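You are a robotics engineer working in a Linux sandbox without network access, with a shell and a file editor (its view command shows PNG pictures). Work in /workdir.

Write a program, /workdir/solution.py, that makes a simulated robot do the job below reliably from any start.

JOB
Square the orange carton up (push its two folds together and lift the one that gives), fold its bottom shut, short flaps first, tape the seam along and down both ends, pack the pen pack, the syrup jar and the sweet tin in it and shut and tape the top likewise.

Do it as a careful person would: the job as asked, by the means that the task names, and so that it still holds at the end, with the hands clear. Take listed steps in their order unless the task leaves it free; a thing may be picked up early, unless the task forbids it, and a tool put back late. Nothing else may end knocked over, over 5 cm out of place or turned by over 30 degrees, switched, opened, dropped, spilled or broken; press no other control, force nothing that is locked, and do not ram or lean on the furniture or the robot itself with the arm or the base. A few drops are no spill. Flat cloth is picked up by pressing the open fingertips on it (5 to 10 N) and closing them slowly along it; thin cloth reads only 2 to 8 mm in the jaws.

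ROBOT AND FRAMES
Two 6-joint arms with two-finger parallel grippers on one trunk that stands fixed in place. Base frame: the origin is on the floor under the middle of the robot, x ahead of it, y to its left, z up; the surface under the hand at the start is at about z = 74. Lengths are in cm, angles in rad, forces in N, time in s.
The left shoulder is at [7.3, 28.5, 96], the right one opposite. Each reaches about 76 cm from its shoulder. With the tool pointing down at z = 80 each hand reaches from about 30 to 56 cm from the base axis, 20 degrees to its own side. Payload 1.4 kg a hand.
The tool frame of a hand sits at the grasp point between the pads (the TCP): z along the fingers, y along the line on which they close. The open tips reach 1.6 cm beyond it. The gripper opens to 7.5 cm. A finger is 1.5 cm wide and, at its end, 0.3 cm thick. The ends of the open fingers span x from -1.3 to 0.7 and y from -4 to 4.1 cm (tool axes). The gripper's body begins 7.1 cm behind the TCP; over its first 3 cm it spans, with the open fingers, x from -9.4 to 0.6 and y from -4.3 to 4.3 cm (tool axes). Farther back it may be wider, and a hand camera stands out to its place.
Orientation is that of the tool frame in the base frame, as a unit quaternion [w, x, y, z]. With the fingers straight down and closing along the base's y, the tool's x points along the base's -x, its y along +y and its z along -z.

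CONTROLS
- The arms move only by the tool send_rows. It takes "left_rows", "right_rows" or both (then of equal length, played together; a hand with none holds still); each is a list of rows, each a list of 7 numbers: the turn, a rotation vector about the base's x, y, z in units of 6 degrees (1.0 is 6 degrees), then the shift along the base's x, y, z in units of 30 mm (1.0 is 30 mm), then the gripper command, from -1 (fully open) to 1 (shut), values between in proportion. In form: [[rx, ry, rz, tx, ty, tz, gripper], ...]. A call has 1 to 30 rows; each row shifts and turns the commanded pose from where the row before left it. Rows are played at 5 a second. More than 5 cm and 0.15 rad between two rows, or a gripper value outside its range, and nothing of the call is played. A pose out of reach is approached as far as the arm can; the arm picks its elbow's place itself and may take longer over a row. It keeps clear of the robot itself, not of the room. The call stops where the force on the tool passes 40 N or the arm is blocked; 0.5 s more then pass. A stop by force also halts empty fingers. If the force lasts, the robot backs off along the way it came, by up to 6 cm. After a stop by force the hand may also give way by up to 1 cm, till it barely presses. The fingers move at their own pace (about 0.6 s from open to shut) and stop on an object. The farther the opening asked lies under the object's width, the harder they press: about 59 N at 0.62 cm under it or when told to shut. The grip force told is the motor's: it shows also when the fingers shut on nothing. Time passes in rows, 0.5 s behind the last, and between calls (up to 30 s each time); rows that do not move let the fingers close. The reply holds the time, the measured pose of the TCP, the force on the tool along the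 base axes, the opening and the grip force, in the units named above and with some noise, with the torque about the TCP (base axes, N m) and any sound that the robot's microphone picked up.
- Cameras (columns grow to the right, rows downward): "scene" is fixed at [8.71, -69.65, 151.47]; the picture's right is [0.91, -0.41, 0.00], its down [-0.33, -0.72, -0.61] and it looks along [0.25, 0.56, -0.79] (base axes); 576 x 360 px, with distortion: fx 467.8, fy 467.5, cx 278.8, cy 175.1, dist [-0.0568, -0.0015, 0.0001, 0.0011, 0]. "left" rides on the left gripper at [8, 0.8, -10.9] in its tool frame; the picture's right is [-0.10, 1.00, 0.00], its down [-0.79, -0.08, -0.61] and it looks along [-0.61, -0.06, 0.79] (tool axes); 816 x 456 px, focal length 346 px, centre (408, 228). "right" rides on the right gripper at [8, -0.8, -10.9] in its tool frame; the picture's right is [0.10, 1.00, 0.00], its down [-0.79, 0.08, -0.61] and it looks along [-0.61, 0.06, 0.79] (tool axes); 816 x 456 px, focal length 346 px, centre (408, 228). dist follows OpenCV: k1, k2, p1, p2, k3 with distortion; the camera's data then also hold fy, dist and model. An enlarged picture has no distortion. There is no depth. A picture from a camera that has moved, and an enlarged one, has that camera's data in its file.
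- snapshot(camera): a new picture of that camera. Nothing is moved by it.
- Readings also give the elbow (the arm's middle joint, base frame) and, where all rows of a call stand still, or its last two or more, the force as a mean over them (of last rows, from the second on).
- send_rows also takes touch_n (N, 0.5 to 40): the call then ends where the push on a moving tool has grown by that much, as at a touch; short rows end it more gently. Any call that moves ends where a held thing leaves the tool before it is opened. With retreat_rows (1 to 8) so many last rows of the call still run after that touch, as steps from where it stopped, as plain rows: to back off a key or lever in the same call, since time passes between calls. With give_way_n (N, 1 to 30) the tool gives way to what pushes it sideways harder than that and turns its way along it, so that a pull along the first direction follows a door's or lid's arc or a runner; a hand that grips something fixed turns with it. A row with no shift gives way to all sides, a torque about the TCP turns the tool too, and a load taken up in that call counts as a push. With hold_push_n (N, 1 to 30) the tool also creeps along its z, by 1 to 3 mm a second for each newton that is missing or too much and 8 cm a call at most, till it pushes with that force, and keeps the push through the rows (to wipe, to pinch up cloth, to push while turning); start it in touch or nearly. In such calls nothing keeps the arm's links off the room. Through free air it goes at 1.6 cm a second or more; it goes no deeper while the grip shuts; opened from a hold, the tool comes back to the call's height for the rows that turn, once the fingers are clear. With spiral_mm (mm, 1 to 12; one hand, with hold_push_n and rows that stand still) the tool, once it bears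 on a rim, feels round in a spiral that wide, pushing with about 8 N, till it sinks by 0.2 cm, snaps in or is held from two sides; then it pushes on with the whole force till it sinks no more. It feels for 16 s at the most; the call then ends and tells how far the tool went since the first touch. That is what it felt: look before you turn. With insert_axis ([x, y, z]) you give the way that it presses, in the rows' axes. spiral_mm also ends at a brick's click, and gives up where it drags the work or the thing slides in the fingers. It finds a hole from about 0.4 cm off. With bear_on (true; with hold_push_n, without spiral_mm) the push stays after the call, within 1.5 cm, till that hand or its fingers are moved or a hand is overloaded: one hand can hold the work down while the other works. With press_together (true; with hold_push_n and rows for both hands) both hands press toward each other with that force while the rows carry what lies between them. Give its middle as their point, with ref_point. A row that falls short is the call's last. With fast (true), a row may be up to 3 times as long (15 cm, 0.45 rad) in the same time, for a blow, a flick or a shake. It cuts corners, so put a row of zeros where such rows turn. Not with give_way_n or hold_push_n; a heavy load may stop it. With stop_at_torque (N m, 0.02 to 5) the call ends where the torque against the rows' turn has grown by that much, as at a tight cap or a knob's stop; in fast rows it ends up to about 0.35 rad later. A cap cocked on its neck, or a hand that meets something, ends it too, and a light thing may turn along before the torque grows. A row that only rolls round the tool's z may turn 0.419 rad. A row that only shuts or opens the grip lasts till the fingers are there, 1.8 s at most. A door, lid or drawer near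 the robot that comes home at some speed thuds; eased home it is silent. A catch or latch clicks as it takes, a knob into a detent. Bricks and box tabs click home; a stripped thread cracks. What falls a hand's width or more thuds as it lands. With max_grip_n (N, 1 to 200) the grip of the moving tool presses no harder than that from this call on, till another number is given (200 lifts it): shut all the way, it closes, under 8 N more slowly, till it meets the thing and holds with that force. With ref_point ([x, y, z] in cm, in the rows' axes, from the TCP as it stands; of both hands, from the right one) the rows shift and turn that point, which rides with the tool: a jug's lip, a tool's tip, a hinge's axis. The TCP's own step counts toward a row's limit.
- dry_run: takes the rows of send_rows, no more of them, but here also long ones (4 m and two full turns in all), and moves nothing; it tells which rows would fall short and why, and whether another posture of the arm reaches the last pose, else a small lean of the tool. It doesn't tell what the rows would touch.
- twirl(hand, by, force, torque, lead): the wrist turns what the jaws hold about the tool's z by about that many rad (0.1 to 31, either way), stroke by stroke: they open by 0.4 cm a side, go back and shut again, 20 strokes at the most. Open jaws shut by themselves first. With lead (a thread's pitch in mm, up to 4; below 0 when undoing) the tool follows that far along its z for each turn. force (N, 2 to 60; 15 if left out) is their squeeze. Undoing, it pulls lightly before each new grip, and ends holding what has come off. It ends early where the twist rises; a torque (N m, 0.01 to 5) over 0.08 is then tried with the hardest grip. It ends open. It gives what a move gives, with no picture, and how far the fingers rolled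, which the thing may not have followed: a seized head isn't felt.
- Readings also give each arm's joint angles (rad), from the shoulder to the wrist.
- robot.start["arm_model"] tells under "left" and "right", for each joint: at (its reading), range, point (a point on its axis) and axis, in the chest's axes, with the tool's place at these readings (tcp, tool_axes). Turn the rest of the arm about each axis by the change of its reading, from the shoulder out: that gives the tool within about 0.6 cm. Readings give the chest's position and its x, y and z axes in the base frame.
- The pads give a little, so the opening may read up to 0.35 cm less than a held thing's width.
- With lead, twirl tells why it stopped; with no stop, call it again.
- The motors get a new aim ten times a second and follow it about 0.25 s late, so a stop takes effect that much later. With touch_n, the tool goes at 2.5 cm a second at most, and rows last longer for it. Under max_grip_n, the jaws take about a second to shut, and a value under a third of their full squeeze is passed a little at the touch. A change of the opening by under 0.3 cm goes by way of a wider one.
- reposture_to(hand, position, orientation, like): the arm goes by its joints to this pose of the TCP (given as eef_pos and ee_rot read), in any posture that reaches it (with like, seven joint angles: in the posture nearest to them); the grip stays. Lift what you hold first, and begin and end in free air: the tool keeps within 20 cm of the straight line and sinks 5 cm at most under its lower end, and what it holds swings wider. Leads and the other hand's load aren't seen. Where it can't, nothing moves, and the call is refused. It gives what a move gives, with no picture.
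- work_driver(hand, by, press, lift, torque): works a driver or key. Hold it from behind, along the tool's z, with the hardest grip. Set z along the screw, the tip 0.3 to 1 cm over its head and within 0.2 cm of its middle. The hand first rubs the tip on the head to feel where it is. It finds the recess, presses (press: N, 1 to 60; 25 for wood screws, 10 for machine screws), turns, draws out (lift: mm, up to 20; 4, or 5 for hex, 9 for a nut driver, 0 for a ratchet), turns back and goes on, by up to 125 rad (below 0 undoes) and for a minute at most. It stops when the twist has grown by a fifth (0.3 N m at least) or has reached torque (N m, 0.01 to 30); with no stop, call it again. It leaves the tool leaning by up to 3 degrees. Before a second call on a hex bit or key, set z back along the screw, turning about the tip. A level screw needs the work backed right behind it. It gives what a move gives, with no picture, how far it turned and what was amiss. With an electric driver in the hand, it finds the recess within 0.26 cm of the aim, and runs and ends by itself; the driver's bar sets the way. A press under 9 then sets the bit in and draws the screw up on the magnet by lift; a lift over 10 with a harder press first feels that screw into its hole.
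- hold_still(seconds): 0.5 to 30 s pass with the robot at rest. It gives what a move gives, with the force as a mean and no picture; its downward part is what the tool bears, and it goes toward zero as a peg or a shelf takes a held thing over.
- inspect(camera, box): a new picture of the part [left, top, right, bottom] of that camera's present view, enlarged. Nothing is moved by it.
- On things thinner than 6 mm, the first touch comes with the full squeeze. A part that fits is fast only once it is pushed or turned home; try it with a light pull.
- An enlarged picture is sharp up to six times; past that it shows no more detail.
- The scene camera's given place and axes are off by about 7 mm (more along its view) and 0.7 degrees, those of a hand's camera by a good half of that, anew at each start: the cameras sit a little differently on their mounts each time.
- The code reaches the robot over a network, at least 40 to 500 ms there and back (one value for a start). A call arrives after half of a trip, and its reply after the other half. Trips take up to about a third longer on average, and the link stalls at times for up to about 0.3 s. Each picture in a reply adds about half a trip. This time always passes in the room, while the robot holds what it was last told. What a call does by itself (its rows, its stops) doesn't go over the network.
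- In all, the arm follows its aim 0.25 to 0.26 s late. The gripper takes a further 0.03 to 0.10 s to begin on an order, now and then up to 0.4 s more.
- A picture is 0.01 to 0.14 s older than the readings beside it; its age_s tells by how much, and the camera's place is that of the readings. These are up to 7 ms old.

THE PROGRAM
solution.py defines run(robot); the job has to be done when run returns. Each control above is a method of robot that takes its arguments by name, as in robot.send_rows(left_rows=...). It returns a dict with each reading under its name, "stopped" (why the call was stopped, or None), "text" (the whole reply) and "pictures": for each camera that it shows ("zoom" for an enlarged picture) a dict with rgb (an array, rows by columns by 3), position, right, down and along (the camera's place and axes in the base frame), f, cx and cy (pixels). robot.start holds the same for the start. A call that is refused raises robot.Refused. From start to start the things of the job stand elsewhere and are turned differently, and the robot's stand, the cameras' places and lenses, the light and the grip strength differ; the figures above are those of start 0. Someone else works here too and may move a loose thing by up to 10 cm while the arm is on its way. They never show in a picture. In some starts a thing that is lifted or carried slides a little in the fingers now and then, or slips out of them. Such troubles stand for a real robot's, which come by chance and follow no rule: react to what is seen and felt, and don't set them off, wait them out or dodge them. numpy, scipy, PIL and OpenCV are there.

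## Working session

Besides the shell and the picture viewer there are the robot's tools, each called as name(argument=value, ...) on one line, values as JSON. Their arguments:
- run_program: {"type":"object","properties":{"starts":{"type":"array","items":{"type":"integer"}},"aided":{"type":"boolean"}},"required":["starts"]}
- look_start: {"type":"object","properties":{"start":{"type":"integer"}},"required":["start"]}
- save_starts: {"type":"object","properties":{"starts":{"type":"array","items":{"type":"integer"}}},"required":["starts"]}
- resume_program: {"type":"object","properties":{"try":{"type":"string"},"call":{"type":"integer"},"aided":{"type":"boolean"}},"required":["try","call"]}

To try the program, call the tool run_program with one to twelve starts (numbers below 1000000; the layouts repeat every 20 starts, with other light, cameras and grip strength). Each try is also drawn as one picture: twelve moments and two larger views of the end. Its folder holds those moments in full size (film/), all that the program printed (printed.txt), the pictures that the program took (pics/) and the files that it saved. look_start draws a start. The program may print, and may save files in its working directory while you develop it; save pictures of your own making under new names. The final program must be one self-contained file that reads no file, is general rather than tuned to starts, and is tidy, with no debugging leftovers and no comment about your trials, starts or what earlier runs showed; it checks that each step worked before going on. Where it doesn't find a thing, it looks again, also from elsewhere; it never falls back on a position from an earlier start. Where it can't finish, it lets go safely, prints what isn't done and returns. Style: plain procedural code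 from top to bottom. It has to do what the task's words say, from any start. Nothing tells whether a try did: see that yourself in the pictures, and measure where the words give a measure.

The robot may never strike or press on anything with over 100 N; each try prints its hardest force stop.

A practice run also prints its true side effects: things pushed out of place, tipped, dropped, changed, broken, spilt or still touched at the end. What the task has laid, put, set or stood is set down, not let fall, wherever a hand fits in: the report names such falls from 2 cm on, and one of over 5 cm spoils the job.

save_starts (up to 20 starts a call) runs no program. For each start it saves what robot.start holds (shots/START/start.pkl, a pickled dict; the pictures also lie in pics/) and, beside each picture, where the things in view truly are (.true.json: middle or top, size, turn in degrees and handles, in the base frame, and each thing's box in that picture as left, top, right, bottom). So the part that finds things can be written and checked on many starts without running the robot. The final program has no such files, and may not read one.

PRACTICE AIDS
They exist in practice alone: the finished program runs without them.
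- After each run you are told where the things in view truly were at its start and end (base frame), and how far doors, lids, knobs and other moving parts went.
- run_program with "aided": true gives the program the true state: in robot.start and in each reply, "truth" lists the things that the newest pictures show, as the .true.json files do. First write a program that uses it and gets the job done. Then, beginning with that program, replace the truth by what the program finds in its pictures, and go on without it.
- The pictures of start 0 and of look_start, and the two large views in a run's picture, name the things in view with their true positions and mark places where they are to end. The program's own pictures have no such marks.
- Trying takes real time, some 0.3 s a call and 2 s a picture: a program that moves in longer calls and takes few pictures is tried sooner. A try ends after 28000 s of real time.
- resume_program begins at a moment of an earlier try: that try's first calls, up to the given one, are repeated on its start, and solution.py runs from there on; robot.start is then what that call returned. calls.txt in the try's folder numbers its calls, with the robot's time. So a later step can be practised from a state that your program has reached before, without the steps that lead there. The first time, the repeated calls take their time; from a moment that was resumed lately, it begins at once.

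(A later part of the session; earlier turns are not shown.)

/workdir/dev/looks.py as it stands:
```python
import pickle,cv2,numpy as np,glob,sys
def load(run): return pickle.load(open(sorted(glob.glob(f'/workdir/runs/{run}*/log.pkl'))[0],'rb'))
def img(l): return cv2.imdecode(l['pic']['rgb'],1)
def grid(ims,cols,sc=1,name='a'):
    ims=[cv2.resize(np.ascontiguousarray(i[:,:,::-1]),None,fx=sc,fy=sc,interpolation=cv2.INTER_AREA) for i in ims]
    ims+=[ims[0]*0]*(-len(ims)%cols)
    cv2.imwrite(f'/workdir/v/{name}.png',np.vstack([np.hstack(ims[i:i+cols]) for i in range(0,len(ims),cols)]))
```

```bash
cd /workdir && sed -n 1,420p src/3_job.py
```

```text
# ---------------------------------------------------------------- picking things up

def outline(name, place, yaw):
    """Balls that cover a loose thing lying at a place."""
    if name == GUN:
        balls = [(x, 0, 0, 2) for x in (-8, -4, 0)] + [(*GUN_ROLL, 6), (16, -2, 0, 3), (*GUN_ROLLER, 3)]
        return placed(np.array(balls, float), (place + Z * GUN_LEVEL, turn(Z, yaw)))
    length, width, height = GOODS[name]
    balls = [(x * (length - width) / 2, 0, height - 2, width / 2 + 0.3) for x in (-1, 0, 1)]
    return placed(np.array(balls), (place + Z * TABLE, turn(Z, yaw)))


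def neighbours(name):
    return np.vstack([NO_BALLS] + [outline(other, *things[other]) for other in things if other != name])


def grip_pose(name, place, yaw, lean, roll=0):
    """The pose that grips a thing on the table across the heading yaw, leant forwards by lean and sideways by roll."""
    axes = turn(heading(yaw), roll) @ slant(yaw, lean, yaw)
    if name == GUN:
        return place + Z * GUN_LEVEL, axes
    height = max(GOODS[name][2] - 1.4, 1.3) + 1.2 * abs(sin(roll))
    return place + Z * (TABLE + height) - axes[:, 2] * 1.0, axes


def plate_gap(balls):
    """How far the balls are from the plate on which the arms stand."""
    return box_gaps(balls, vec(0, 0, 82), vec(15, 45, 10)).min()


def grip_merit(hand, name, pose):
    """Above 0 if the hand can come down to this pose and clears the robot and the other things; more is better, up to 1."""
    reach = min(leeway(hand, pose), leeway(hand, shifted(pose, Z * 7))) * 6
    if reach < 0:
        return reach - 3
    balls = hand_balls(pose, OPEN)
    return min(1, reach, ball_gaps(balls, neighbours(name)).min() + 0.3, 2 * plate_gap(balls) - 4.6,
               1 if carton["posture"] == "flat" else (carton_gaps(balls).min() - 1) / 3)


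def grip_yaws(hand, name, place, yaw):
    """The headings across which a thing can be gripped."""
    if name in (GUN, "pen pack"):
        return [yaw, yaw + 180]
    return bearing(place - shoulder(hand)) + vec(*sorted(range(-100, 101, 10), key=abs))


def best_grip(hand, name, place, yaw, lean, roll=0):
    """The merit and the heading of the best grip at this lean."""
    merits = [(grip_merit(hand, name, grip_pose(name, place, way, lean, roll)), way) for way in grip_yaws(hand, name, place, yaw)]
    return max(merits, key=lambda pair: pair[0])


def take(hand, name, choose):
    """Grips a thing where it is seen from close by; choose(place, yaw) gives the pose that grips it."""
    for _ in range(5):
        pose = choose(*things[name])
        travel({hand: shifted(pose, Z * 6.5)}, gaps={hand: OPEN})
        place, yaw = things[name]
        if not look_closely(hand, name):
            find(name)
        elif np.linalg.norm(things[name][0] - place) < 1.2 and abs(wrap(things[name][1] - yaw, 180)) < 12:
            break
    else:
        raise Trouble(f"the {name} is not where it was seen")
    swivel = turn(Z, wrap(things[name][1] - yaw, 180))
    pose = things[name][0] + swivel @ (pose[0] - place), swivel @ pose[1]
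    move({hand: shifted(pose, Z * 3.5)}, {hand: shifted(pose, Z * 1.5)}, pace=1.5)
    lag = np.clip(state["pose"][hand][0] - measured(hand)[0], -0.6, 0.6)
    move({hand: shifted(pose, lag)}, pace=1)
    set_fingers(hand, 0, 200 if name == GUN else 30)
    print("grip", name, opening(hand))
    if not 1.7 < opening(hand) < (2.8 if name == GUN else 6):
        raise Trouble(f"the fingers missed the {name}")
    if name == GUN:
        state.setdefault("gun home", things[GUN])
    balls, state["origin"] = outline(name, *things[name]), (name, pose)
    state["load"][hand] = np.c_[(balls[:, :3] - pose[0]) @ pose[1], balls[:, 3]]
    return pose


def let_go(hand, gap=OPEN):
    set_fingers(hand, gap)
    state["load"][hand] = NO_BALLS


def carrying(hand, name, pose):
    """A step to a pose that allows for the weight of the gun, if that is what the hand holds."""
    if name != GUN:
        return {hand: pose}
    return {hand: loaded(hand, pose, (Z * GUN_WEIGHT, placed(state["load"][hand], pose)[2:5, :3].mean(axis=0)))}


def set_down(hand, name, pose):
    """Lowers a held thing onto the table, lets it go and lifts the hand."""
    move(carrying(hand, name, shifted(pose, Z)), {hand: shifted(pose, Z * -0.5)}, pace=1)
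    let_go(hand)
    move({hand: shifted(pose, Z * 7)})


def bring(hand, name, pose):
    travel(carrying(hand, name, shifted(pose, Z * 6)))
    set_down(hand, name, pose)


def shift_grip(hand, name, place, yaw, goal):
    """The merit of the best way to move a thing to goal, and the poses in which it is picked up and set down."""
    best = (-99, None, None)
    for roll, lean in itertools.product((0, 6, -6, 12, -12), sorted(range(-42, 50, 7), key=abs)):
        ease = 1 - abs(lean) / 150 - abs(roll) / 20
        if ease <= best[0]:
            continue
        if name == GUN:
            ways = [(yaw + flip, goal[1] + flip) for flip in (0, 180)]
        else:
            ways = [(best_grip(hand, name, place, yaw, lean, roll)[1], best_grip(hand, name, *goal, lean)[1])]
        for here, there in ways:
            poses = grip_pose(name, place, here, lean, roll), grip_pose(name, goal[0], there, lean)
            merit = min(grip_merit(hand, name, pose) for pose in poses)
            best = max(best, (min(merit, merit * ease), *poses), key=lambda choice: choice[0])
    return best


def shift(hand, name, goal):
    """Picks a thing up and sets it down at goal, a (place, yaw)."""
    poses = []

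    def choose(place, yaw):
        poses[:] = shift_grip(hand, name, place, yaw, goal)[1:]
        return poses[0]

    pose = take(hand, name, choose)
    move(carrying(hand, name, pose), carrying(hand, name, shifted(pose, Z * 6)))
    bring(hand, name, poses[1])
    things[name] = goal


def drag(touches, start, end, height):
    """Slides a flat thing over the table under the fingertips, from one (place, yaw) to another.

    touches gives for each hand how far to the left of the thing's middle it presses, and its axes.
    """
    def point(share, offset):
        place, yaw = (a + (b - a) * share for a, b in zip(start, end))
        return place + heading(yaw + 90) * offset + Z * (TABLE + height)

    def step(share, rise, press, pull=0):
        return {hand: pushing(hand, point(share, offset) + Z * rise, axes, unit(point(1, offset) - point(0, offset) + Y * 1e-3) * pull - Z * press)[hand]
                for hand, (offset, axes) in touches.items()}

    travel(step(0, 5, 0), gaps=dict.fromkeys(touches, 1.5))
    move(step(0, 0, 0), step(0, 0, 5), pace=1)
    move(*[step(share, 0, 5, 2.5) for share in np.linspace(0, 1, 9)], step(1, 0, 3), step(1, 0, 0), step(1, 5, 0), pace=1.2)


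# ---------------------------------------------------------------- making room

# For each good: how far the hand leans when it packs it, and where it goes along and across the carton.
PACKING = {"sweet tin": (40, 6.6, 3.6), "pen pack": (8.5, 1.5, -3.8), "syrup jar": (6, 0.8, 3.4)}


def work_gap(balls):
    return box_gaps(balls, WORK_PLACE + Z * TABLE, BULK["upright"], turn(Z, WORK_SEAM)).min()


def packing_grip(name, place, yaw):
    """The merit and the pose of the best grip for packing a good, with the carton standing at the work place."""
    poses = [grip_pose(name, place, way, PACKING[name][0]) for way in grip_yaws("left", name, place, yaw)]
    return max(((min(grip_merit("left", name, pose), work_gap(hand_balls(pose, OPEN)) / 2 - 1), pose) for pose in poses), key=lambda pair: pair[0])


def parking_merit(name, place, yaw):
    """Above 0 if a good that lies here is clear of the work and of the others, and can be picked up for packing."""
    balls = outline(name, place, yaw)
    room = min(work_gap(balls) - 3.5,
               box_gaps(balls, vec(37, -10, TABLE), vec(17, 18, 9)).min() - 3,
               box_gaps(balls, vec(39, 10, TABLE), vec(6, 4, 9)).min() - 1,
               ball_gaps(balls, neighbours(name)).min() - 0.5)
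    return min(room / 2, packing_grip(name, place, yaw)[0])


def parking_place(name):
    """The best free (place, yaw) on the left of the work, and its merit."""
    limit = max([20.5] + [things[good][0][1] for good in GOODS])
    yaws = (0, -30, -60) if name == "pen pack" else (0,)
    goals = [(vec(x, y, 0), yaw) for x in np.arange(27.5 + GOODS[name][0] / 2, 59, 2) for y in np.arange(limit, 12, -2) for yaw in yaws]
    merits = [parking_merit(name, *goal) - 0.005 * abs(goal[0][0] - 31 - PACKING[name][0] * 1.1) for goal in goals]
    return goals[np.argmax(merits)], max(merits)


def pull_closer(name, goal):
    """Drags a good that cannot be gripped where it lies some way towards where it can."""
    place, yaw = things[name]

    def merit(shift):
        room = min(ball_gaps(outline(name, place + shift * share, yaw), neighbours(name)).min() for share in (0.5, 1))
        return min(shift_grip("left", name, place + shift, yaw, goal)[0], 0.5) + 2 * min(room, 0) - np.linalg.norm(shift) / 100

    end = place + max((heading(way) * distance for way in range(0, 181, 30) for distance in (7, 13)), key=merit)
    way = bearing(place - shoulder("left"))
    axes = max((slant(way, lean, way) for lean in range(10, 51, 10)), key=lambda axes: min(leeway("left", tip_at(place + Z * TABLE, axes)), 0.3))
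    drag({"left": (0, axes)}, (place, yaw), (end, yaw), GOODS[name][2])
    find(*GOODS)


def park_next_good():
    """Moves one of the goods that are in the way: the one for which that is easiest."""
    choices = []
    for name in GOODS:
        if parking_merit(name, *things[name]) < 0:
            goal, merit = parking_place(name)
            choices.append((min(merit, shift_grip("left", name, *things[name], goal)[0], 0.3), name, goal))
    _, name, goal = max(choices, key=lambda choice: choice[0])
    if shift_grip("left", name, *things[name], goal)[0] < -1.5:
        pull_closer(name, goal)
    else:
        shift("left", name, goal)


def goods_parked():
    return all(parking_merit(name, *things[name]) >= 0 for name in GOODS)


def flat_in_place():
    return np.linalg.norm(carton["centre"] - FLAT_PLACE) < 2.5 and abs(carton["seam"]) < 7


def place_flat():
    """Slides the flat carton towards its place: with both hands, which can also turn it, once it is in reach of both."""
    start = (carton["centre"], carton["seam"])
    touches = {"left": (11, slant(-60, 30, 0)), "right": (-11, slant(60, 20, 0))}
    poses = {hand: tip_at(spot(0, across, TABLE), axes) for hand, (across, axes) in touches.items()}
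    if all(leeway(hand, pose) > 0.2 and plate_gap(hand_balls(pose, 0)) > 4 for hand, pose in poses.items()):
        drag(touches, start, (FLAT_PLACE, 0), 1.2)
    else:
        drag({"right": (0, slant(30, np.clip(start[0][0] - 33, -8, 10), 0))}, start, (FLAT_PLACE, carton["seam"]), 1.2)
    locate_carton()


# ---------------------------------------------------------------- squaring and turning the carton

def tool(way, lean, yaw):
    """slant() with its headings given from the carton's seam."""
    return slant(carton["seam"] + way, lean, carton["seam"] + yaw)


def square_up():
    """Pushes the left fold against the right hand, lifts it as it gives, and bends the walls over so that they spring back square."""
    across, table = heading(carton["seam"] + 90), dict.fromkeys(HANDS, TABLE)

    def stop(force, rise=0, slide=0, lean=40):
        weight = 3 + 0.4 * force if rise == 0 else 0
        return pushing("right", spot(0, slide - 19, table["right"] + rise), tool(90, lean, 0), across * 0.6 * force - Z * weight)

    def poke(out, height, force=0, weight=0):
        return pushing("left", spot(0, 18 + out, height), tool(-90, 40, 0), across * -force - Z * weight)

    def span():
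        return np.linalg.norm(fingertip("left") - fingertip("right"))

    travel({**stop(0, 4), **poke(2, TABLE + 4)}, gaps={"left": 0, "right": 0.75})
    move({**stop(0, 1), **poke(2, TABLE + 1)}, {**stop(0, -1.7), **poke(2, TABLE - 1.7)}, pace=1)
    table = {hand: fingertip(hand)[2] + 0.1 for hand in HANDS}
    height = table["left"] + 0.2
    for out in (2, 1.5, 1, 0.5, 0):
        move({**stop(0), **poke(out, height)}, pace=1)
        height += 0.8 * (table["left"] + 0.08 - fingertip("left")[2])
    move({**stop(0), **poke(-0.7, height)}, {**stop(2), **poke(-0.9, height, 2)}, pace=0.5)
    # The folds give only if they are pushed at the height of their hinges, which is where a fingertip that rests on the table meets them.
    out = (fingertip("left") - carton["centre"]) @ across - 18
    for back in (0, 0.4, 0.8, 1.2):
        move({**stop(0), **poke(out + back, table["left"], 0, 5)}, pace=0.5)
        print("down", back, fingertip("left")[2] - table["left"], span())
        if fingertip("left")[2] < table["left"] + 0.08:
            break
    out = (fingertip("left") - carton["centre"]) @ across - 18
    move(*[{**stop(force), **poke(out, table["left"], force, weight)} for force, weight in ((3, 2), (6, 1))], pace=0.5)
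    hinge, width = (fingertip("left") - carton["centre"]) @ across - 21, span()
    print("pushed", fingertip("left")[2] - table["left"], span())
    if width < 35.5:
        raise Trouble("a fingertip rode over the carton's fold")

    def fold(angle, force, slide=0, radius=21):
        point = spot(0, slide + hinge + radius * cos(angle), TABLE + 0.6 + radius * sin(angle))
        return pushing("left", point, tool(-90 + angle / 8, 40 + angle / 20, 0), unit(spot(0, slide - 19, TABLE) - point) * force)

    for most in (15, 20, 25):
        move(*[{**stop(force), **fold(angle, force)} for angle, force in ((10, 7), (10, 11), (10, most), (10, most), (20, 14), (30, 10))], pace=0.6)
        print("lifted", most, width - span(), fingertip("left")[2] - table["left"])
        if span() < width - 0.7:
            break
    else:
        move(*[{**stop(force), **fold(angle, force)} for angle, force in ((10, 6), (0, 3), (0, 0))], pace=0.6)
        raise Trouble("the folds did not give")
    if span() < 33.5:
        raise Trouble("the fold slipped off the fingertips")
    move(*[{**stop(force), **fold(angle, force)} for angle, force in ((45, 8), (60, 6), (75, 4))], {**stop(2, 2.2), **fold(75, 3)}, pace=0.8)
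    move({**stop(3, 2.2, 14, 50), **fold(75, 3, 14)}, {**stop(3, 2.2, 13.6, 55), **fold(90, 4, 14)}, {**stop(2, 2.2, 13, 55), **fold(110, 4, 14)}, pace=1)
    move(stop(0, 5, 6, 50), stop(0, 12, 0, 45))
    move(*[fold(angle, 3, 14) for angle in [122] + [137] * 15 + [125, 110, 95]], fold(80, 0, 14), fold(70, 0, 14, 24), pace=1)
    carton.update(posture="tube", centre=spot(0, hinge + 9, 0), shear=0)
    locate_carton("flat", "tube")


def clamp(middle, seam, shear, roll, spread, force):
    """A step that presses the long walls between the edges of the pads: the open right hand steers, the shut left hand turns along."""
    across, aim = heading(seam + 90), max(seam, -15)
    reach = heading(seam + 90 - shear) * 7.6 + across * spread
    axes = {"left": turn(heading(aim + 90), roll / 2 - 24) @ slant(aim - 90, 58, aim - 90),
            "right": turn(Z, state["skew"]) @ turn(across, roll) @ slant(seam + 90, 58, seam + 90)}
    return {hand: loaded(hand, (middle + reach * side - axes[hand] @ vec(-0.5, 0, TIP), axes[hand]), (unit(reach) * -side * force, middle + reach * side))
            for hand, side in SIDE.items()}


def carry(posture):
    """Lifts the carton between both hands and stands it square at the work place, with a quarter turn if its posture is to change."""
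    half = {"tube": 10.85, "inverted": 13.1, "on end": 10.85, "upright": 9.5}
    turning = posture != carton["posture"]
    before = 9.5 if posture == "on end" else half[carton["posture"]]
    start, seam, shear = carton["centre"], carton["seam"], carton["shear"] * (not turning)

    def hold(share, rise, spread=0, force=6):
        angle = 90 * share * turning
        middle = start + (WORK_PLACE - start) * share + Z * (TABLE + rise + before * cos(angle) + half[posture] * sin(angle))
        return clamp(middle, seam + (WORK_SEAM - seam) * share, shear * (1 - share), angle - 32 * turning, spread, force)

    travel(hold(0, 0, 4.3, 0), gaps={"left": 0, "right": 6.5})
    move(hold(0, 0, 0.3, 0), hold(0, 0), pace=1)
    print("clamp", np.linalg.norm(fingertip("left") - fingertip("right")))
    if abs(np.linalg.norm(fingertip("left") - fingertip("right")) - 15.5) > 1.7:
        raise Trouble("the hands did not close on the carton")
    move(*[hold(share, 2.5) for share in np.linspace(0, 1, 11 if turning else 5)], pace=1.2)
    print("held", np.linalg.norm(fingertip("left") - fingertip("right")))
    move(hold(1, -0.4), hold(1, -0.4, 0.3, 0), hold(1, 0, 4.3, 0), pace=0.8)
    candidates = {carton["posture"], posture}
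    carton.update(posture=posture, centre=WORK_PLACE, seam=WORK_SEAM, shear=0)
    if turning and posture == "upright":
        carton.update(dict.fromkeys(WALLS, 0))
    locate_carton(*candidates)
    if not turning:
        state["skew"] = np.clip(state["skew"] + 0.7 * (WORK_SEAM - carton["seam"]), -8, 8)


def in_place():
    off = carton["centre"] - WORK_PLACE
    return np.linalg.norm(off) < 2.5 and off[0] > -1.7 and abs(carton["seam"] - WORK_SEAM) < 8 and abs(carton["shear"] - 1) < 7


# ---------------------------------------------------------------- folding the flaps

# For each flap: the hand that folds it, and that hand's attitudes, as tool() takes them, while the flap stands and once it lies.
FOLDING = {"near": ("left", vec(-50, 24, -90), vec(-65, 22, -90)), "far": ("right", vec(82, 50, 78), vec(88, 29, 88)),
           "left": ("left", vec(-55, 48, 10), vec(-55, 48, 10)), "right": ("right", vec(90, 42, 90), vec(90, 42, 90))}
# For each flap: where the other hand steadies the carton meanwhile (along, across, over the rim), from where it comes, and its attitude.
STEADYING = {"near": (vec(10.6, 0, 4.6), vec(0, 0, 5.5), (90, 48, 90)), "far": (vec(-6, 8.4, 4.5), vec(0, 0, 5.5), (-15, 32, 0)),
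             "left": (vec(0, -8.2, -1.8), vec(0, -3.5, 0), (90, 42, 90)), "right": (vec(0, 8.2, -1.8), vec(0, 3.5, 0), (-55, 48, 10))}
SHORT_FLAPS = ("near", "far")


def flap_point(wall, angle, radius):
    """A point on the middle line of a flap that is folded in by an angle, and the way in which it folds on."""
    way, distance, drop = WALLS[wall]
    out = heading(carton["seam"] + way)
    hinge = spot(*state["offset"], RIM[carton["posture"]] + drop) + out * distance
    return hinge + (Z * cos(angle) - out * sin(angle)) * radius, -out * cos(angle) - Z * sin(angle)


def on_flap(wall, angle, radius, force=0):
    """A step that puts the fingers on the outside of a flap. Fingers that lean along the far flap meet its edge beside their tips."""
    hand, standing, lying = FOLDING[wall]
    point, inward = flap_point(wall, angle, radius)
    share = np.clip(angle / 50, 0, 1)
    aside = heading(carton["seam"] + 90) * (2.5 - 2 * share) * (wall == "far")
    axes = tool(*standing + (lying - standing) * share)
    return {hand: loaded(hand, tip_at(point + aside + axes[:, 1] * OPEN / 2 * (wall == "near"), axes), (inward * force, point))}


def steadying(wall, push=0, twist=0, away=0):
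    """A step in which the other hand bears the push on a flap: it grips a standing flap, or leans on the wall opposite."""
    hand = other(FOLDING[wall][0])
    place, approach, attitude = STEADYING[wall]
    point = spot(*place + approach * away + Z * RIM[carton["posture"]])
    hinge, inward = flap_point(wall, 0, 0)
    return {hand: loaded(hand, tip_at(point, turn(Z, twist) @ tool(*attitude)), (inward * -push, hinge if wall in SHORT_FLAPS else point))}


def fold_flap(wall):
    """Folds a flap flat, from where it springs half way back. The push follows the flap, and grows only while the flap lags.

    A short flap binds between the long ones unless the carton is square, so the carton is worked to and fro when it does.
    """
    hand = FOLDING[wall][0]
    hinge, inward = flap_point(wall, 0, 0)
    move(on_flap(wall, -35, 6.3), {**steadying(wall), **on_flap(wall, -8, 5)})
    angle, radius, force, twist = -8, 5, 1, 0
    for _ in range(26):
        move({**steadying(wall, force * cos(angle), twist), **on_flap(wall, angle + 11, radius, force)}, pace=1)
        tip = fingertip(hand) - hinge - inward * OPEN / 2 * (wall == "near")
        gain = bearing((tip[2], tip @ inward)) - angle
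        angle, radius = angle + gain, np.clip(radius + 0.6 * (5 - np.hypot(tip[2], tip @ inward)), 3.5, 6.2)
        force = np.clip(force + 0.2 * (11 - gain), 0, 10 if wall in SHORT_FLAPS else 16)
        twist = -np.copysign(min(abs(twist) + 3, 9), twist) if wall in SHORT_FLAPS and gain < 4 and angle > 30 else twist / 2
        DEV.setdefault("fold", []).append(f"{angle:.0f}/{force:.0f}" + "t" * int(abs(twist) > 2))
        if angle > 82:
            break
    print("folded", *DEV.pop("fold"))
    if wall not in SHORT_FLAPS and angle > 70:
        move(*[{**steadying(wall), **on_flap(wall, 92, 5.3, max(force - 2, 8))}] * 15)
    move({**steadying(wall), **on_flap(wall, angle / 2, 5.5)}, on_flap(wall, angle / 2 - 22, 6), on_flap(wall, angle / 2 - 22, 10.5))
    if angle < 75:
        # The far flap folds only if the near one lies flat and braces the carton.
        carton["near"] *= wall != "far"
        raise Trouble(f"the {wall} flap stuck")
    carton[wall] = 48


def crease(wall):
    """Pinches a short flap against the inside of its wall, so that it springs back no farther than flat."""
    hand = FOLDING[wall][0]
    end, side = (1 if wall == "far" else -1), SIDE[hand]
```

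```bash
cd /workdir && sed -n 421,810p src/3_job.py; cat dev/harness.py dev/watch.py; tail -40 solution.py
```

```text
    across = heading(carton["seam"] + 90)

    def inner_finger(inward, rise, force=0, gap=OPEN):
        lean = 1.6 * max(rise - 1, 0)
        axes = turn(across, -10 if wall == "far" else 3 - lean) @ tool(-90 * side, 22 + lean, -90 * side)
        point = flap_point(wall, 90, inward)[0] + across * 1.4 * side + Z * rise
        return {hand: loaded(hand, tip_at(point + axes[:, 1] * side * end * gap / 2, axes), (Z * -force, point))}

    travel(inner_finger(3.5, 9.5), gaps={hand: OPEN})
    along, _, view = sighted(hand, 10.6 * end)
    state["offset"] = along, flap_edge(view, end)
    move(*[inner_finger(*at) for at in ((3.5, 5.5), (3.8, 3.3, 1), (4.5, 1.8, 4), (4.7, 0, 5), (4.4, -2, 5), (4, -3.2, 5))], pace=1)
    depth = flap_point(wall, 0, 0)[0][2] - fingertip(hand)[2]
    if depth < 1.2:
        raise Trouble(f"the fingers did not get down behind the {wall} flap")
    gaps = list(np.linspace(OPEN, 0.6, 12)) + [0.6] * 4
    try:
        move(*[inner_finger(min(gap - 0.3, 4), -3.2, 3, gap) for gap in gaps], gaps={hand: gaps}, max_grip_n=25)
    except Trouble as trouble:
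        if "left the tool" not in str(trouble):
            raise
        move(*[inner_finger(0.3, -3.2, 3, 0.6)] * 6, gaps={hand: 0.6})
    pinched, squeeze = opening(hand), state["reply"][hand + "_gripper_force"]
    print("pinched", depth, pinched, squeeze)
    if pinched > 1.9:
        call("hold_still", seconds=10)
    gaps = np.linspace(1, OPEN, 7)
    move(*[inner_finger(min(gap - 0.3, 3.8), -2.7, 1, gap) for gap in gaps], gaps={hand: gaps}, max_grip_n=200)
    move(inner_finger(4.5, 0), inner_finger(4.5, 3), inner_finger(4, 9.5))
    if not (0.5 < pinched < 3 and squeeze > 3):
        raise Trouble(f"the fingers did not pinch the {wall} flap")
    carton[wall] = 90


def shut_flap(wall):
    hand = FOLDING[wall][0]
    helper = other(hand)
    state["offset"] = 0, 0
    travel({**steadying(wall, away=1), **on_flap(wall, -19, 11)}, gaps={hand: OPEN * (wall != "left"), helper: OPEN * (wall != "right")})
    if wall in SHORT_FLAPS:
        move(steadying(wall))
        set_fingers(helper, 0, 45)
        if not 0.12 < opening(helper) < 0.6:
            raise Trouble("the steadying hand missed its flap")
        along, across, _ = sighted(hand, 10.6 * cos(WALLS[wall][0]))
        state["offset"] = along, np.clip(0.7 * across + 1.2, -1, 2.6) * (wall == "far")
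    if wall == "far":
        set_fingers(hand, 0)
    fold_flap(wall)
    if wall in SHORT_FLAPS:
        crease(wall)
        move(*[steadying(wall, twist=twist) for twist in (5, -5, 0)], pace=1)
        set_fingers(helper, OPEN)
    move(steadying(wall, away=1))
    locate_carton()


# ---------------------------------------------------------------- taping

# Where the gun is laid so that the right hand can grip it either way round.
GUN_STAND = (vec(35, -50, 0), 50)
GUN_GRIP = turn(Y, -15) @ down(180)
# The gun is swung between lying and hanging by way of this pose, with its nose low over the table.
GUN_RAISED = (vec(46, -36, 98), turn(Z, 150) @ turn(Y, 55) @ GUN_GRIP)


def taping_grip(place, yaw):
    return place + Z * GUN_LEVEL, turn(Z, yaw) @ GUN_GRIP


def roller(along, rise, tilt, push=0, press=0, across=0):
    """A step that holds the gun's roller over the seam, its handle tilted towards the robot; it pushes along the seam and presses down."""
    axes = turn(Z, carton["seam"]) @ turn(Y, -tilt) @ np.column_stack([-Z, X, -Y])
    point = spot(*state["trim"] + (along, across, RIM[carton["posture"]] + 0.45 + rise))
    grip = point - axes @ state["roller"]
    force = heading(carton["seam"]) * push - Z * press
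    return {"right": loaded("right", (grip, axes @ GUN_GRIP), (Z * GUN_WEIGHT, grip + axes @ GUN_MASS), (force, point))}


def roller_now():
    """Where the readings put the roller: along the seam, across it and over the carton's top."""
    position, axes = measured("right")
    return (position + axes @ GUN_GRIP.T @ state["roller"] - spot(0, 0, RIM[carton["posture"]] + 0.45)) @ turn(Z, carton["seam"])


def roll(along, rise, tilt, push=0, press=0):
    """Moves the roller and trims the steps that follow back over the seam. Returns how far it is from where it was sent."""
    move(roller(along, rise, tilt, push, press), pace=0.7 if push or press else 1.2)
    miss = roller_now() - (along, 0, rise)
    state["trim"][1] = np.clip(state["trim"][1] - 0.6 * miss[1] * (abs(miss[1]) < 1.6), -2.5, 2.5)
    return miss


def bear_on(along, rise, tilt, push=0, press=0):
    """Brings the roller to bear on a wall or on the top, and trims the steps that follow to where it meets it."""
    roll(along, rise, tilt)
    axis = 2 if press else 0
    for _ in range(2):
        state["trim"][axis] = np.clip(roll(along, rise, tilt, push, press)[axis], -2.5, 2.5)


def start_strip():
    """Sticks the end of the tape low on the far wall, feeling sideways until it is heard to rip off the roll, and rolls it up the wall."""
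    roll(13.5, 0.8, 8)
    across, rise = roller_seen(aligned(look("left"))) - roller_now()[1:]
    print("roller", -across, rise, DEV["share"])
    state["heard"] = ""
    move(roller(14.5, 0, 8))
    for aside in (0, 0.8, -0.8, 1.6, -1.6, 0):
        state["roller"] = GUN_ROLLER - (rise, 0, across + aside)
        roll(14, -5.3, 8)
        bear_on(11.7, -5.3, 8, -6.5 - abs(aside))
        if "rip" in state["heard"]:
            break
    for rise in (-3, -0.7):
        roll(11.7, rise, 8, -6.5)
    print("far wall", aside, state["heard"].count("rip"), state["trim"])
    move(roller(11.7, -0.7, 8, -1), roller(11.9, 2.9, 8), roller(9.2, 2.9, 8), pace=1)


def end_strip():
    """Rolls on until the roller drops over the near edge, then down the near wall, and draws the gun away so that it cuts the tape."""
    for along in np.arange(-7, -15, -1):
        if roll(along, 0.8, 48, 0, 5.5)[2] < state["trim"][2] - 1:
            break
    print("top end", along, state["heard"].count("rip"), state["trim"])
    move(roller(along, -2, 48), pace=1)
    state["trim"][0] = np.clip(roller_now()[0] + 12.2, -1.5, 1.5)
    bear_on(-11.2, -1.5, 48, 6)
    for rise in (-4, -7):
        roll(-11.2, rise, 48, 6)
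    print("near end", state["heard"].count("rip"), state["trim"], state["heard"].count("snap"))
    move(roller(-11.2, -7, 48), roller(-14.5, -6, 35), roller(-17, -5, 15), roller(-17, 8, 12))


def hold_long_flaps():
    top = RIM[carton["posture"]]
    profile = ((7, 0, 7.5), (5, 0, 7.5), (4, 2, 7.5), (3.5, 5, 6.8), (3, 8, 6.2), (2, 10, 5.5), (1, 12, 5), (0.3, 14, 5), (0.3, 18, 5))
    travel({"left": tip_at(spot(-5, 0, top + 9.5), tool(0, 36, 0))}, gaps={"left": OPEN})
    middle = spot(-5, 3.75 * (sin(carton["right"]) - sin(carton["left"])) + sighted("left", -5)[1], top)
    move(*[pushing("left", middle + Z * rise, tool(0, 30, 0), Z * -force) for rise, force, _ in profile],
         gaps={"left": [gap for _, _, gap in profile]})
    if abs(fingertip("left")[2] - top - 0.4) > 1.2:
        raise Trouble("the long flaps do not lie flat")


def tape():
    """Holds the long flaps shut and rolls one strip up the far wall, along the seam and down the near wall."""
    top = RIM[carton["posture"]] + 0.45
    pose = take("right", GUN, taping_grip)
    state.update(roller=GUN_ROLLER, trim=np.zeros(3))
    hold_long_flaps()
    swing = [carrying("right", GUN, via) for via in (pose, shifted(pose, Z * 4), GUN_RAISED)]
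    move(*swing, roller(15, 4, 8, across=-16), roller(14, 4, 8))
    start_strip()
    bear_on(9.2, 0.8, 8, press=6)
    roll(6, 0.8, 8, press=6)
    move(*[{"left": tip_at(spot(along, across, top + rise), tool(0, 30, 0))} for along, across, rise in ((-5, 0, 0), (-5.5, 1, 2), (-7, 8, 2.5))])
    move(*[pushing("left", spot(1, across, top + rise), tool(-60, 50, 15), Z * -force) for across, rise, force in ((8, 3, 0), (5.7, 1.5, 0), (5.7, 0, 0), (5.7, 0, 24))],
         gaps={"left": 0})
    for along, tilt in ((2.5, 9), (-1, 11), (-5, 15)):
        roll(along, 0.8, tilt, -0.5, 6)
    move(roller(-5, 0.8, 15, 0, 2), roller(-5, 1, 48, 0, 1), pace=1.5)
    bear_on(-5, 0.8, 48, press=5.5)
    end_strip()
    move({"left": tip_at(spot(1, 5.7, top), tool(-60, 50, 15))}, {"left": tip_at(spot(1, 11, top + 4), tool(-60, 50, 15))})
    move(roller(9, 7, 8, across=-18), *swing[:0:-1])
    set_down("right", GUN, pose)
    check_seam()


def check_seam():
    """Notes whether the flaps lie shut, with tape along the seam and down both end walls."""
    carton.update(left=90, right=90)
    views = locate_carton()
    settle(FAR_WATCH)
    views.append(aligned(look("right")))
    top = np.any([tape_shows(view, [(along, 0) for along in range(-9, 10, 2)]) for view in views[:2]], axis=0)
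    ends = [tape_shows(view, [(along, -depth) for depth in (1.1, 2.8, 4.4)]) for view, along in ((views[0], -10.9), (views[2], 10.9))]
    print("yellower", *DEV.pop("yellower"))
    state["taped"] = top.all() and np.all(ends) and min(carton["left"], carton["right"]) > 75


# ---------------------------------------------------------------- packing

def inside(name, rise, along, lean, across=0):
    """A step that holds a good so far over the carton's floor."""
    pose = grip_pose(name, spot(along, across, 0), carton["seam"], lean, 2 * across)
    return {"left": shifted(pose, Z * (0.7 + rise))}


def pack(name):
    lean, along, across = PACKING[name]
    pose = take("left", name, lambda place, yaw: packing_grip(name, place, yaw)[1])
    move({"left": shifted(pose, Z * 7)})
    # The hand with its camera is nearly as long as the carton: the good goes in first, then the hand moves forward to let the camera in.
    way_in = [inside(name, *at) for at in ((22, along / 2 + 1, 28), (14.5, along / 2 + 1, 16 + lean / 3), (13.5, along + 0.5, 12 + lean / 2),
                                           (10.5, along + 0.7, lean), (6, along, lean), (3.5, along, lean, across))]
    travel(way_in[0])
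    move(*way_in[1:], pace=1.5)
    # The camera may catch on the near wall and the wrist may come to rest on the far flap, so the hand feels its way down.
    for ahead, tilt, allowed in ((0, 0, 1.1), (0.9, 0, 1.1), (0.7, 5, 1.5), (-0.5, 4, 2.1)):
        with suppress(Trouble):
            move(inside(name, -1.5, along + ahead, lean + tilt, across), pace=0.8)
        height = measured("left")[0][2] - inside(name, 0, along, lean, across)["left"][0][2]
        print("floor", height)
        if height < allowed:
            break
    else:
        raise Trouble(f"the {name} did not get down to the carton's floor")
    let_go("left", GOODS[name][1] + 1)
    del things[name]
    move(*way_in[::-1], gaps={"left": [state["gap"]["left"]] * 3 + [OPEN] * 3})


def lies_inside(name):
    """Whether a good is seen in the carton, from over its middle or from over its far half."""
    for along in (1, 5):
        settle(inside(name, 15, along, 30))
        if look_closely("left", name) and carton_gaps(outline(name, *things[name])).max() < -2:
            return True
    return False


# ---------------------------------------------------------------- the job

def back_off():
    """Draws the hands up and away from whatever they touch, and puts what they hold back where it was taken."""
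    for hand in HANDS:
        if opening(hand) < 1.7 or not len(state["load"][hand]):
            let_go(hand, np.clip(opening(hand), 3, OPEN))
        position, axes = measured(hand)
        steps = [{hand: (position, axes)}]
        for rise in range(1, 29, 3):
            pose = position + Z * rise - axes[:, 2] * 1.5, axes
            if leeway(hand, pose) < 0 or clearances(arm_balls(hand, joints_for(hand, steps[-1][hand])), NO_BALLS)[[0, 4]].min() > 2:
                break
            steps.append({hand: pose})
        move(*steps)
    for hand in HANDS:
        if len(state["load"][hand]):
            bring(hand, *state["origin"])


def attempt(what, step, done, review, tries=5):
    """Repeats a step until done() holds; after trouble the hands back off and review() finds things anew."""
    troubled = False
    for _ in range(tries):
        try:
            if troubled:
                back_off()
                review()
                troubled = False
            if not done():
                step()
            if done():
                return
        except Trouble as trouble:
            print(f"Trouble while trying to {what}: {trouble}.")
            troubled = True
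    raise Defeat(f"several tries to {what} failed")


def put_in_place():
    attempt("stand the carton at the work place", lambda: carry(carton["posture"]), in_place, locate_carton)


def make_room():
    attempt("move the goods aside", park_next_good, goods_parked, lambda: find(*GOODS), tries=9)


def erect():
    def square():
        attempt("slide the flat carton into place", place_flat, flat_in_place, locate_carton, tries=5)
        square_up()

    locate_carton()
    attempt("square the carton up", square, lambda: carton["posture"] == "tube", lambda: locate_carton("flat", "tube"))


def turn_to(posture):
    before = carton["posture"]
    attempt("turn the carton", lambda: carry(posture), lambda: carton["posture"] == posture, lambda: locate_carton(before, posture))


def open_flaps():
    return [wall for wall in FOLDING if carton[wall] < (80 if wall in SHORT_FLAPS else 36)]


def fold_flaps():
    def step():
        put_in_place()
        shut_flap(open_flaps()[0])

    attempt("fold the flaps", step, lambda: not open_flaps(), locate_carton, tries=20)


def gun_at(place, yaw):
    return np.linalg.norm(things[GUN][0] - place) < 2.5 and abs(wrap(things[GUN][1] - yaw)) < 10


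def lay_gun(goal):
    def step():
        direct = shift_grip("right", GUN, *things[GUN], goal)[0] > 0
        shift("right", GUN, goal if direct else GUN_STAND)
        look_closely("right", GUN)

    if GUN not in things:
        find(GUN)
    attempt("move the tape gun", step, lambda: gun_at(*goal), lambda: find(GUN))


def tape_seam():
    def step():
        lay_gun(GUN_STAND)
        put_in_place()
        tape()

    def review():
        things.pop(GUN, None)
        check_seam()

    state["taped"] = False
    attempt("tape the seam", step, lambda: state["taped"], review, tries=7)


def pack_goods():
    def step():
        if parking_merit(name, *things[name]) < -0.5:
            shift("left", name, parking_place(name)[0])
        put_in_place()
        pack(name)
        locate_carton()

    def review():
        locate_carton()
        if name in things and lies_inside(name):
            del things[name]
        find(*[good for good in GOODS if good in things])

    for name in PACKING:
        attempt(f"pack the {name}", step, lambda: name not in things, review)


def survey():
    locate_carton()
    find(*GOODS, GUN)


STAGES = (("find the things", survey),
          ("move the goods aside", make_room),
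          ("square the carton up", erect),
          ("stand it bottom up", lambda: turn_to("inverted")),
          ("fold its bottom shut", fold_flaps),
          ("tape its bottom", tape_seam),
          ("lay the tape gun aside", lambda: lay_gun(GUN_STAND)),
          ("tip it on end", lambda: turn_to("on end")),
          ("stand it upright", lambda: turn_to("upright")),
          ("pack the goods", pack_goods),
          ("fold its top shut", fold_flaps),
          ("tape its top", tape_seam),
          ("put the tape gun back", lambda: lay_gun(state["gun home"])))



def begin(robot):
    state.update(robot=robot, reply=robot.start, heard="", skew=0, adrift=set(), gap=dict.fromkeys(HANDS, OPEN),
                 load=dict.fromkeys(HANDS, NO_BALLS), error=dict.fromkeys(HANDS, np.zeros(6)), brightest=dict.fromkeys(HANDS, 0))
    state["pose"] = {hand: measured(hand) for hand in HANDS}
    carton.update(dict.fromkeys(WALLS, 0), posture="flat", centre=FLAT_PLACE, seam=0, shear=0)


def run(robot):
    begin(robot)
    for k, (_, stage) in enumerate(STAGES):
        try:
            stage()
        except (Trouble, Defeat) as reason:
            print(f"Stopped because {reason}. Not done: {', '.join(what for what, _ in STAGES[k:])}.")
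            with suppress(Trouble):
                back_off()
            break
    with suppress(Trouble):
        settle(WATCH)

# ================================================================ development harness
import time, base64, pickle, builtins, traceback
np.set_printoptions(precision=1, suppress=True, linewidth=200)
DEV = {'n': 0, 'truth': {}, 'seen': set(), 'log': [], 'looks': [], 'marks': {}}
def print(*a):
    open('log.txt', 'a').write('%d ' % DEV['n'] + ' '.join(str(np.round(x, 2)) if isinstance(x, float) else str(x) for x in a) + '\n')
def _note(r):
    if r.get('truth'):
        DEV['seen'] = set()
        for t in r['truth']:
            n = t['name'].replace('orange carton ', '').replace('red ', ''); DEV['truth'][n] = t; DEV['seen'].add(n)
_call = call
def call(control, **a):
    DEV['n'] += 1
    r = _call(control, **a); _note(r)
    DEV['log'].append({'n': DEV['n'], 'control': control, 'by': [f.name for f in traceback.extract_stack()[-7:-1]], **{k: v for k, v in r.items() if k not in ('pictures', 'text')}})
    odd = {k: v for k, v in r.items() if v and not k.startswith(('left_', 'right_', 'time', 'chest', 'text', 'pictures', 'truth', 'stops so', 'left joints', 'right joints')) and not (k == 'heard' and set(v.split(', ')) <= {'rip'})}
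    if odd: print('  !', DEV['log'][-1]['by'][-4:], str(odd)[:230])
    return r
def truth_carton():
    T = DEV['truth']; p = carton['posture']; a = vec(*T['orange carton']['centre']); yaw = T['orange carton']['yaw']; out = {}
    P = lambda n: vec(*T[n]['centre'])
    if p == 'flat':
        return {'centre': (a + heading(yaw) * 7.5) * (1, 1, 0), 'seam': wrap(yaw + 90), **({'wall': T['left wall']['now'], 'tilt': T['orange carton'].get('tilt', 0), 'base': str(P('right wall'))} if DEV.get('film') else {})}
    c = (a + P('back wall')) / 2 if {'orange carton', 'back wall'} <= DEV['fresh'] else (P('left wall') + P('right wall')) / 2
    if p in ('tube', 'on end'):
        seam = wrap(yaw + 90, 180)
        if p == 'on end': c = c - heading(seam) * 3.5
    else:
        seam = wrap(yaw, 180); k = ' bottom flap' if p == 'inverted' else ' top flap'
        out = {w: T[n + k]['now'] for w, n in zip(('left', 'right', 'far', 'near'), ('front', 'back') + (('left', 'right') if p == 'inverted' else ('right', 'left')))}
    return {'centre': c * (1, 1, 0), 'seam': seam, 'shear': (T['back wall']['now'] - 90) * (-1 if p in ('tube', 'upright') else 1), **out}
def show(c): return f"{c.get('posture', '')[:3]} {c['centre'][:2]} " + ' '.join(f"{k[:2]}{round(float(c[k]))}" for k in ('seam', 'shear', 'wall', 'tilt', *WALLS) if k in c and round(float(c[k])))
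def mark(name):
    DEV['marks'][name] = pickle.dumps({'state': {k: v for k, v in state.items() if k not in ('robot', 'reply')}, 'carton': carton, 'things': things, 'n': DEV['n'], 'truth': DEV['truth'],
        'reply': {k: v for k, v in state['reply'].items() if k.startswith(('left_', 'right_'))}})
    print('==', name, '%ds' % state['reply'].get('time_s', 0), time.strftime('%T'))
def run(robot):
    try:
        if RESUME:
            D = {k: pickle.loads(base64.b64decode(v)) for k, v in RESUME.items()}; DEV['key'] = min(D, key=lambda k: sum(np.abs(vec(*D[k]['reply'][h + q]) - robot.start[h + q]).sum() for h in HANDS for q in ('_eef_pos', '_ee_rot')) if 'left_eef_pos' in robot.start else 0); d = D[DEV['key']]; print('resumed', DEV['key'], list(robot.start)[:4]); state.update(d['state'], robot=robot, reply=d['reply']); carton.update(d['carton']); things.update(d['things']); DEV.update(n=d['n'], truth=d['truth'])
        else:
            _note(robot.start); begin(robot); state['scene'] = {k: v for k, v in robot.start['pictures']['scene'].items() if k != 'rgb'}
        experiment()
    except Exception as e:
        print('EXC', repr(e), [f'{f.name}:{f.lineno}' for f in traceback.extract_tb(e.__traceback__)][1:])
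    finally:
        pickle.dump({k: DEV[k] for k in ('log', 'looks', 'marks')}, open('log.pkl', 'wb'))
_move = move
def peek(tag='', size=42, cam=None):
    c = state['scene']; p = carton['centre'] + Z * 88; q = np.array([c['right'], c['down'], c['along']]) @ (p - c['position']); u, v = q[:2] / q[2] * c['f'] + [c['cx'], c['cy']]; w = min(180, size * c['f'] / q[2] / 2)
    u = np.clip(u, w * 1.6, 576 - w * 1.6); v = np.clip(v, w, 360 - w)
    call('inspect', camera='scene', box=[int(u - w * 1.6), int(v - w), int(u + w * 1.6), int(v + w)]); DEV['fresh'] = DEV['seen']
    print(tag, show(truth_carton()), *[f"{h[0]} {(fingertip(h) - spot(0, 0, RIM.get(carton['posture'], 74))) @ turn(Z, carton['seam'])} F{vec(*state['reply'][h + '_ft_force']) @ turn(Z, carton['seam'])}" for h in HANDS])
    if cam: call('snapshot', camera=cam)
def move(*steps, gaps=None, **k):
    if not DEV.get('film') or traceback.extract_stack()[-2].name == 'travel': return _move(*steps, gaps=gaps, **k)
    for i, s in enumerate(steps):
        _move(s, gaps={h: np.broadcast_to(g, len(steps))[i] for h, g in (gaps or {}).items()}, **k); peek(cam=DEV.get('cam'))
_back_off = back_off
def back_off():
    try: peek('trouble', 55)
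    except Exception: pass
    _back_off()
def steps(a=0, b=99):
    for k, (what, f) in list(enumerate(STAGES))[a:b + 1]:
        mark(str(k)); f()
    mark('end')
_look, _mc, _mt = look, match_carton, match_thing
def look(hand):
    v = _look(hand); DEV['fresh'] = DEV['seen'] | DEV.get('last', set()); DEV['last'] = DEV['seen']
    pic = {**{k: v[k] for k in ('position', 'right', 'down', 'along', 'f', 'cx', 'cy')}, 'rgb': cv2.imencode('.png', v['rgb'])[1]}
    DEV['looks'].append(dict(kind=traceback.extract_stack()[-2].name, n=DEV['n'], pic=pic, carton=dict(carton), things=dict(things), truth=dict(DEV['truth']), seen=set(DEV['seen']), error=dict(state['error']), pose={h: measured(h) for h in HANDS}, gap={h: opening(h) for h in HANDS}, hand=hand))
    return v
def match_carton(views, postures):
    ok = _mc(views, postures); s = ''
    if DEV['truth']:
        try:
            t = truth_carton(); DEV['looks'][-1]['true'] = {**carton, **t}
            s = f"E{((carton['centre'] - t['centre']) @ turn(Z, t['seam']))[:2]} {carton['seam'] - t['seam']:.0f} {carton['shear'] - t.get('shear', carton['shear']):.0f}" + ''.join(f" {w[0]}{t[w]:.0f}" for w in ('near', 'far') if t.get(w, 0) > 5 and t['left'] < 20)
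        except KeyError: pass
    print(show(carton) if ok else 'NO CARTON', DEV['share'], s); return ok
def match_thing(view, name, least):
    ok = _mt(view, name, least); s = ''; DEV['looks'][-1]['name'] = name
    if ok and name in DEV['truth']:
        t = DEV['truth'][name]; c = vec(*t['centre'][:2], 0) + turn(Z, t['yaw']) @ vec(-5.5, -2, 0) * (name == GUN); s = f"E{np.linalg.norm(things[name][0] - c):.1f}"
    print(name[-3:] if name != 'pen pack' else 'pen', *(['%.0f,%.0f' % tuple(things[name][0][:2]) + (',%.0f' % things[name][1]) * (MODELS[name][2] > 10)] if ok else ['NOT']), DEV['share'][1:], s); return ok
    DEV['looks'].append(dict(kind=traceback.extract_stack()[-2].name, n=DEV['n'], pic=pic, carton=dict(carton), things=dict(things), truth=dict(DEV['truth']), seen=set(DEV['seen']), error=dict(state['error']), pose={h: measured(h) for h in HANDS}, gap={h: opening(h) for h in HANDS}, hand=hand))
    return v
def match_carton(views, postures):
    ok = _mc(views, postures); s = ''
    if DEV['truth']:
        try:
            t = truth_carton(); DEV['looks'][-1]['true'] = {**carton, **t}
            s = f"E{((carton['centre'] - t['centre']) @ turn(Z, t['seam']))[:2]} {carton['seam'] - t['seam']:.0f} {carton['shear'] - t.get('shear', carton['shear']):.0f}" + ''.join(f" {w[0]}{t[w]:.0f}" for w in ('near', 'far') if t.get(w, 0) > 5 and t['left'] < 20)
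        except KeyError: pass
    print(show(carton) if ok else 'NO CARTON', DEV['share'], s); return ok
def match_thing(view, name, least):
    ok = _mt(view, name, least); s = ''; DEV['looks'][-1]['name'] = name
    if ok and name in DEV['truth']:
        t = DEV['truth'][name]; c = vec(*t['centre'][:2], 0) + turn(Z, t['yaw']) @ vec(-5.5, -2, 0) * (name == GUN); s = f"E{np.linalg.norm(things[name][0] - c):.1f}"
    print(name[-3:] if name != 'pen pack' else 'pen', *(['%.0f,%.0f' % tuple(things[name][0][:2]) + (',%.0f' % things[name][1]) * (MODELS[name][2] > 10)] if ok else ['NOT']), DEV['share'][1:], s); return ok

RESUME={}
def cal_poses(hand):
    rnd=np.random.default_rng(1); C=[]
    oth=np.vstack([arm_balls(other(hand),joints_for(other(hand),(vec(30,-45*SIDE[hand],105),slant(0,20,0)))),[(*shoulder(h),3) for h in HANDS]])
    while len(C)<150:
        way,dip,dist,roll=rnd.uniform(-130,130),rnd.uniform(5,85),rnd.uniform(33,48),rnd.uniform(-70,70)
        t=WORK_PLACE+Z*88; ax=heading(way)*cos(dip)-Z*sin(dip); p=looking(t,way,dip,dist); R=turn(ax,roll); p=(t+R@(p[0]-t),R@p[1])
        if leeway(hand,p)>.15 and clearances(arm_balls(hand,joints_for(hand,p)),oth).min()>4: C.append(p)
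    Q=np.array([joints_for(hand,p) for p in C]); S=[0]
    while len(S)<16: S.append(np.linalg.norm(Q[:,None]-Q[S],axis=2).min(1).argmax())
    O=[S.pop(0)]
    while S: O.append(S.pop(int(np.argmin([np.linalg.norm(Q[s]-Q[O[-1]]) for s in S]))))
    return [C[i] for i in O]
def experiment():
    steps(0,3); put_in_place(); locate_carton()
    def cal(hand): look(hand)
    for hand in HANDS:
        settle({other(hand):(vec(30,-45*SIDE[hand],105),slant(0,20,0))})
        for k,p in enumerate([WATCH[hand]]+cal_poses(hand)):
            try:
                settle({hand:p}); q=joints_for(hand,p)
                for s in (1,-1)[:1+(k%2==0)]:
                    move({hand:pose_of(hand,q-s*vec(.04,.04,.04,.12,.12,.12))},{hand:p},pace=1.5); cal(hand); DEV['looks'][-1]['dir']=s
            except Trouble as t: print('Trouble',t)
```

```bash
cd /workdir && cat dev/herr.py dev/vt.py; ls runs | tail -20
```

```text
from vt import *
import pickle
from multiprocessing import Pool
HAND_ERROR[:]=(5,5,5,2,2,2)
def one(r):
    reset();L=load(r)['looks'];out=[];true=None;cnt={}
    for l in L[:10]: V(l)
    for i,l in enumerate(L):
        nx=L[min(i+1,len(L)-1)]
        if 'true' in l: true=l['true']
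        kind=l['kind']
        if kind=='locate_carton':
            if 'true' in nx and 'true' not in l: true=nx['true']
            elif 'true' not in l: continue
        elif kind!='sighted': continue
        if true['posture'] not in RIM: continue
        if kind=='sighted':
            by=[x for x in load(r)['log'] if x['n']==l['n']][0]['by']; kind=[b for b in by if b in('shut_flap','crease','hold_long_flaps')][-1]
        key=(kind,l['hand'],true['posture']); cnt[key]=cnt.get(key,0)+1
        if cnt[key]>4: continue
        carton.update(true); carton.update(near=l['carton']['near'],far=l['carton']['far'])
        v=V(l);v['error']=np.zeros(6)
        s=fit([v],'orange',carton_shape(carton['posture']),carton_values(),vec(.01,.01,.01,2,4,4))
        out.append((key,l['n'],s[1],s[3][0],l['pose'][l['hand']]))
    return r,out
if __name__=='__main__':
    import functools; load=functools.lru_cache(1)(load)
    R=dict(Pool(2).map(one,[r for r in RUNS if r.startswith(sys.argv[1]) and '40' not in r])); pickle.dump(R,open('/tmp/herr.pkl','wb'))
import sys,os,time;sys.path.insert(0,'/workdir')
exec(open('/workdir/src/1_arm.py').read())
exec(open('/workdir/src/2_see.py').read())
from looks import *
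np.set_printoptions(precision=1,suppress=True,linewidth=200)
def reset(): state.update(error={h:np.zeros(6) for h in HANDS},brightest=dict.fromkeys(HANDS,0))
reset();DEV={}
def V(l): return make_view(l['hand'],{**{k:np.array(v) for k,v in l['pic'].items()},'rgb':img(l)},l['pose'][l['hand']],l['gap'][l['hand']])
def draw(v):
    im=v['rgb'].copy()
    for p,m in zip(*v.get('drawn',((),()))): cv2.circle(im,tuple(np.int32(p.round()).tolist()),2,(0,255,0) if abs(m)<2.5 else (0,0,255),-1)
    return im
def pairs(run):
    L=load(run)['looks'];return [(L[i-1],l) for i,l in enumerate(L) if 'true' in l]
def true_thing(l,name):
    t=l['truth'][name];c=vec(*t['centre'][:2],0)
    return (c+turn(Z,t['yaw'])@vec(-5.5,-2,0),t['yaw']) if name==GUN else (c,t['yaw'] if name=='pen pack' else 0)
RUNS=[]
for d in sorted(glob.glob('/workdir/runs/*/log.pkl')):
    r=d.split('/')[-2]
    if int(r[:3])>=56 and os.path.getsize(d)>1e6: RUNS.append(r)
076_start47
076_start48
077_start21
078_start44
079_start21
079_start25
079_start40
079_start44
079_start46
079_start47
079_start49
079_start50
079_start51
079_start52
079_start53
079_start54
080_start21
080_start25
080_start47
080_start54
```

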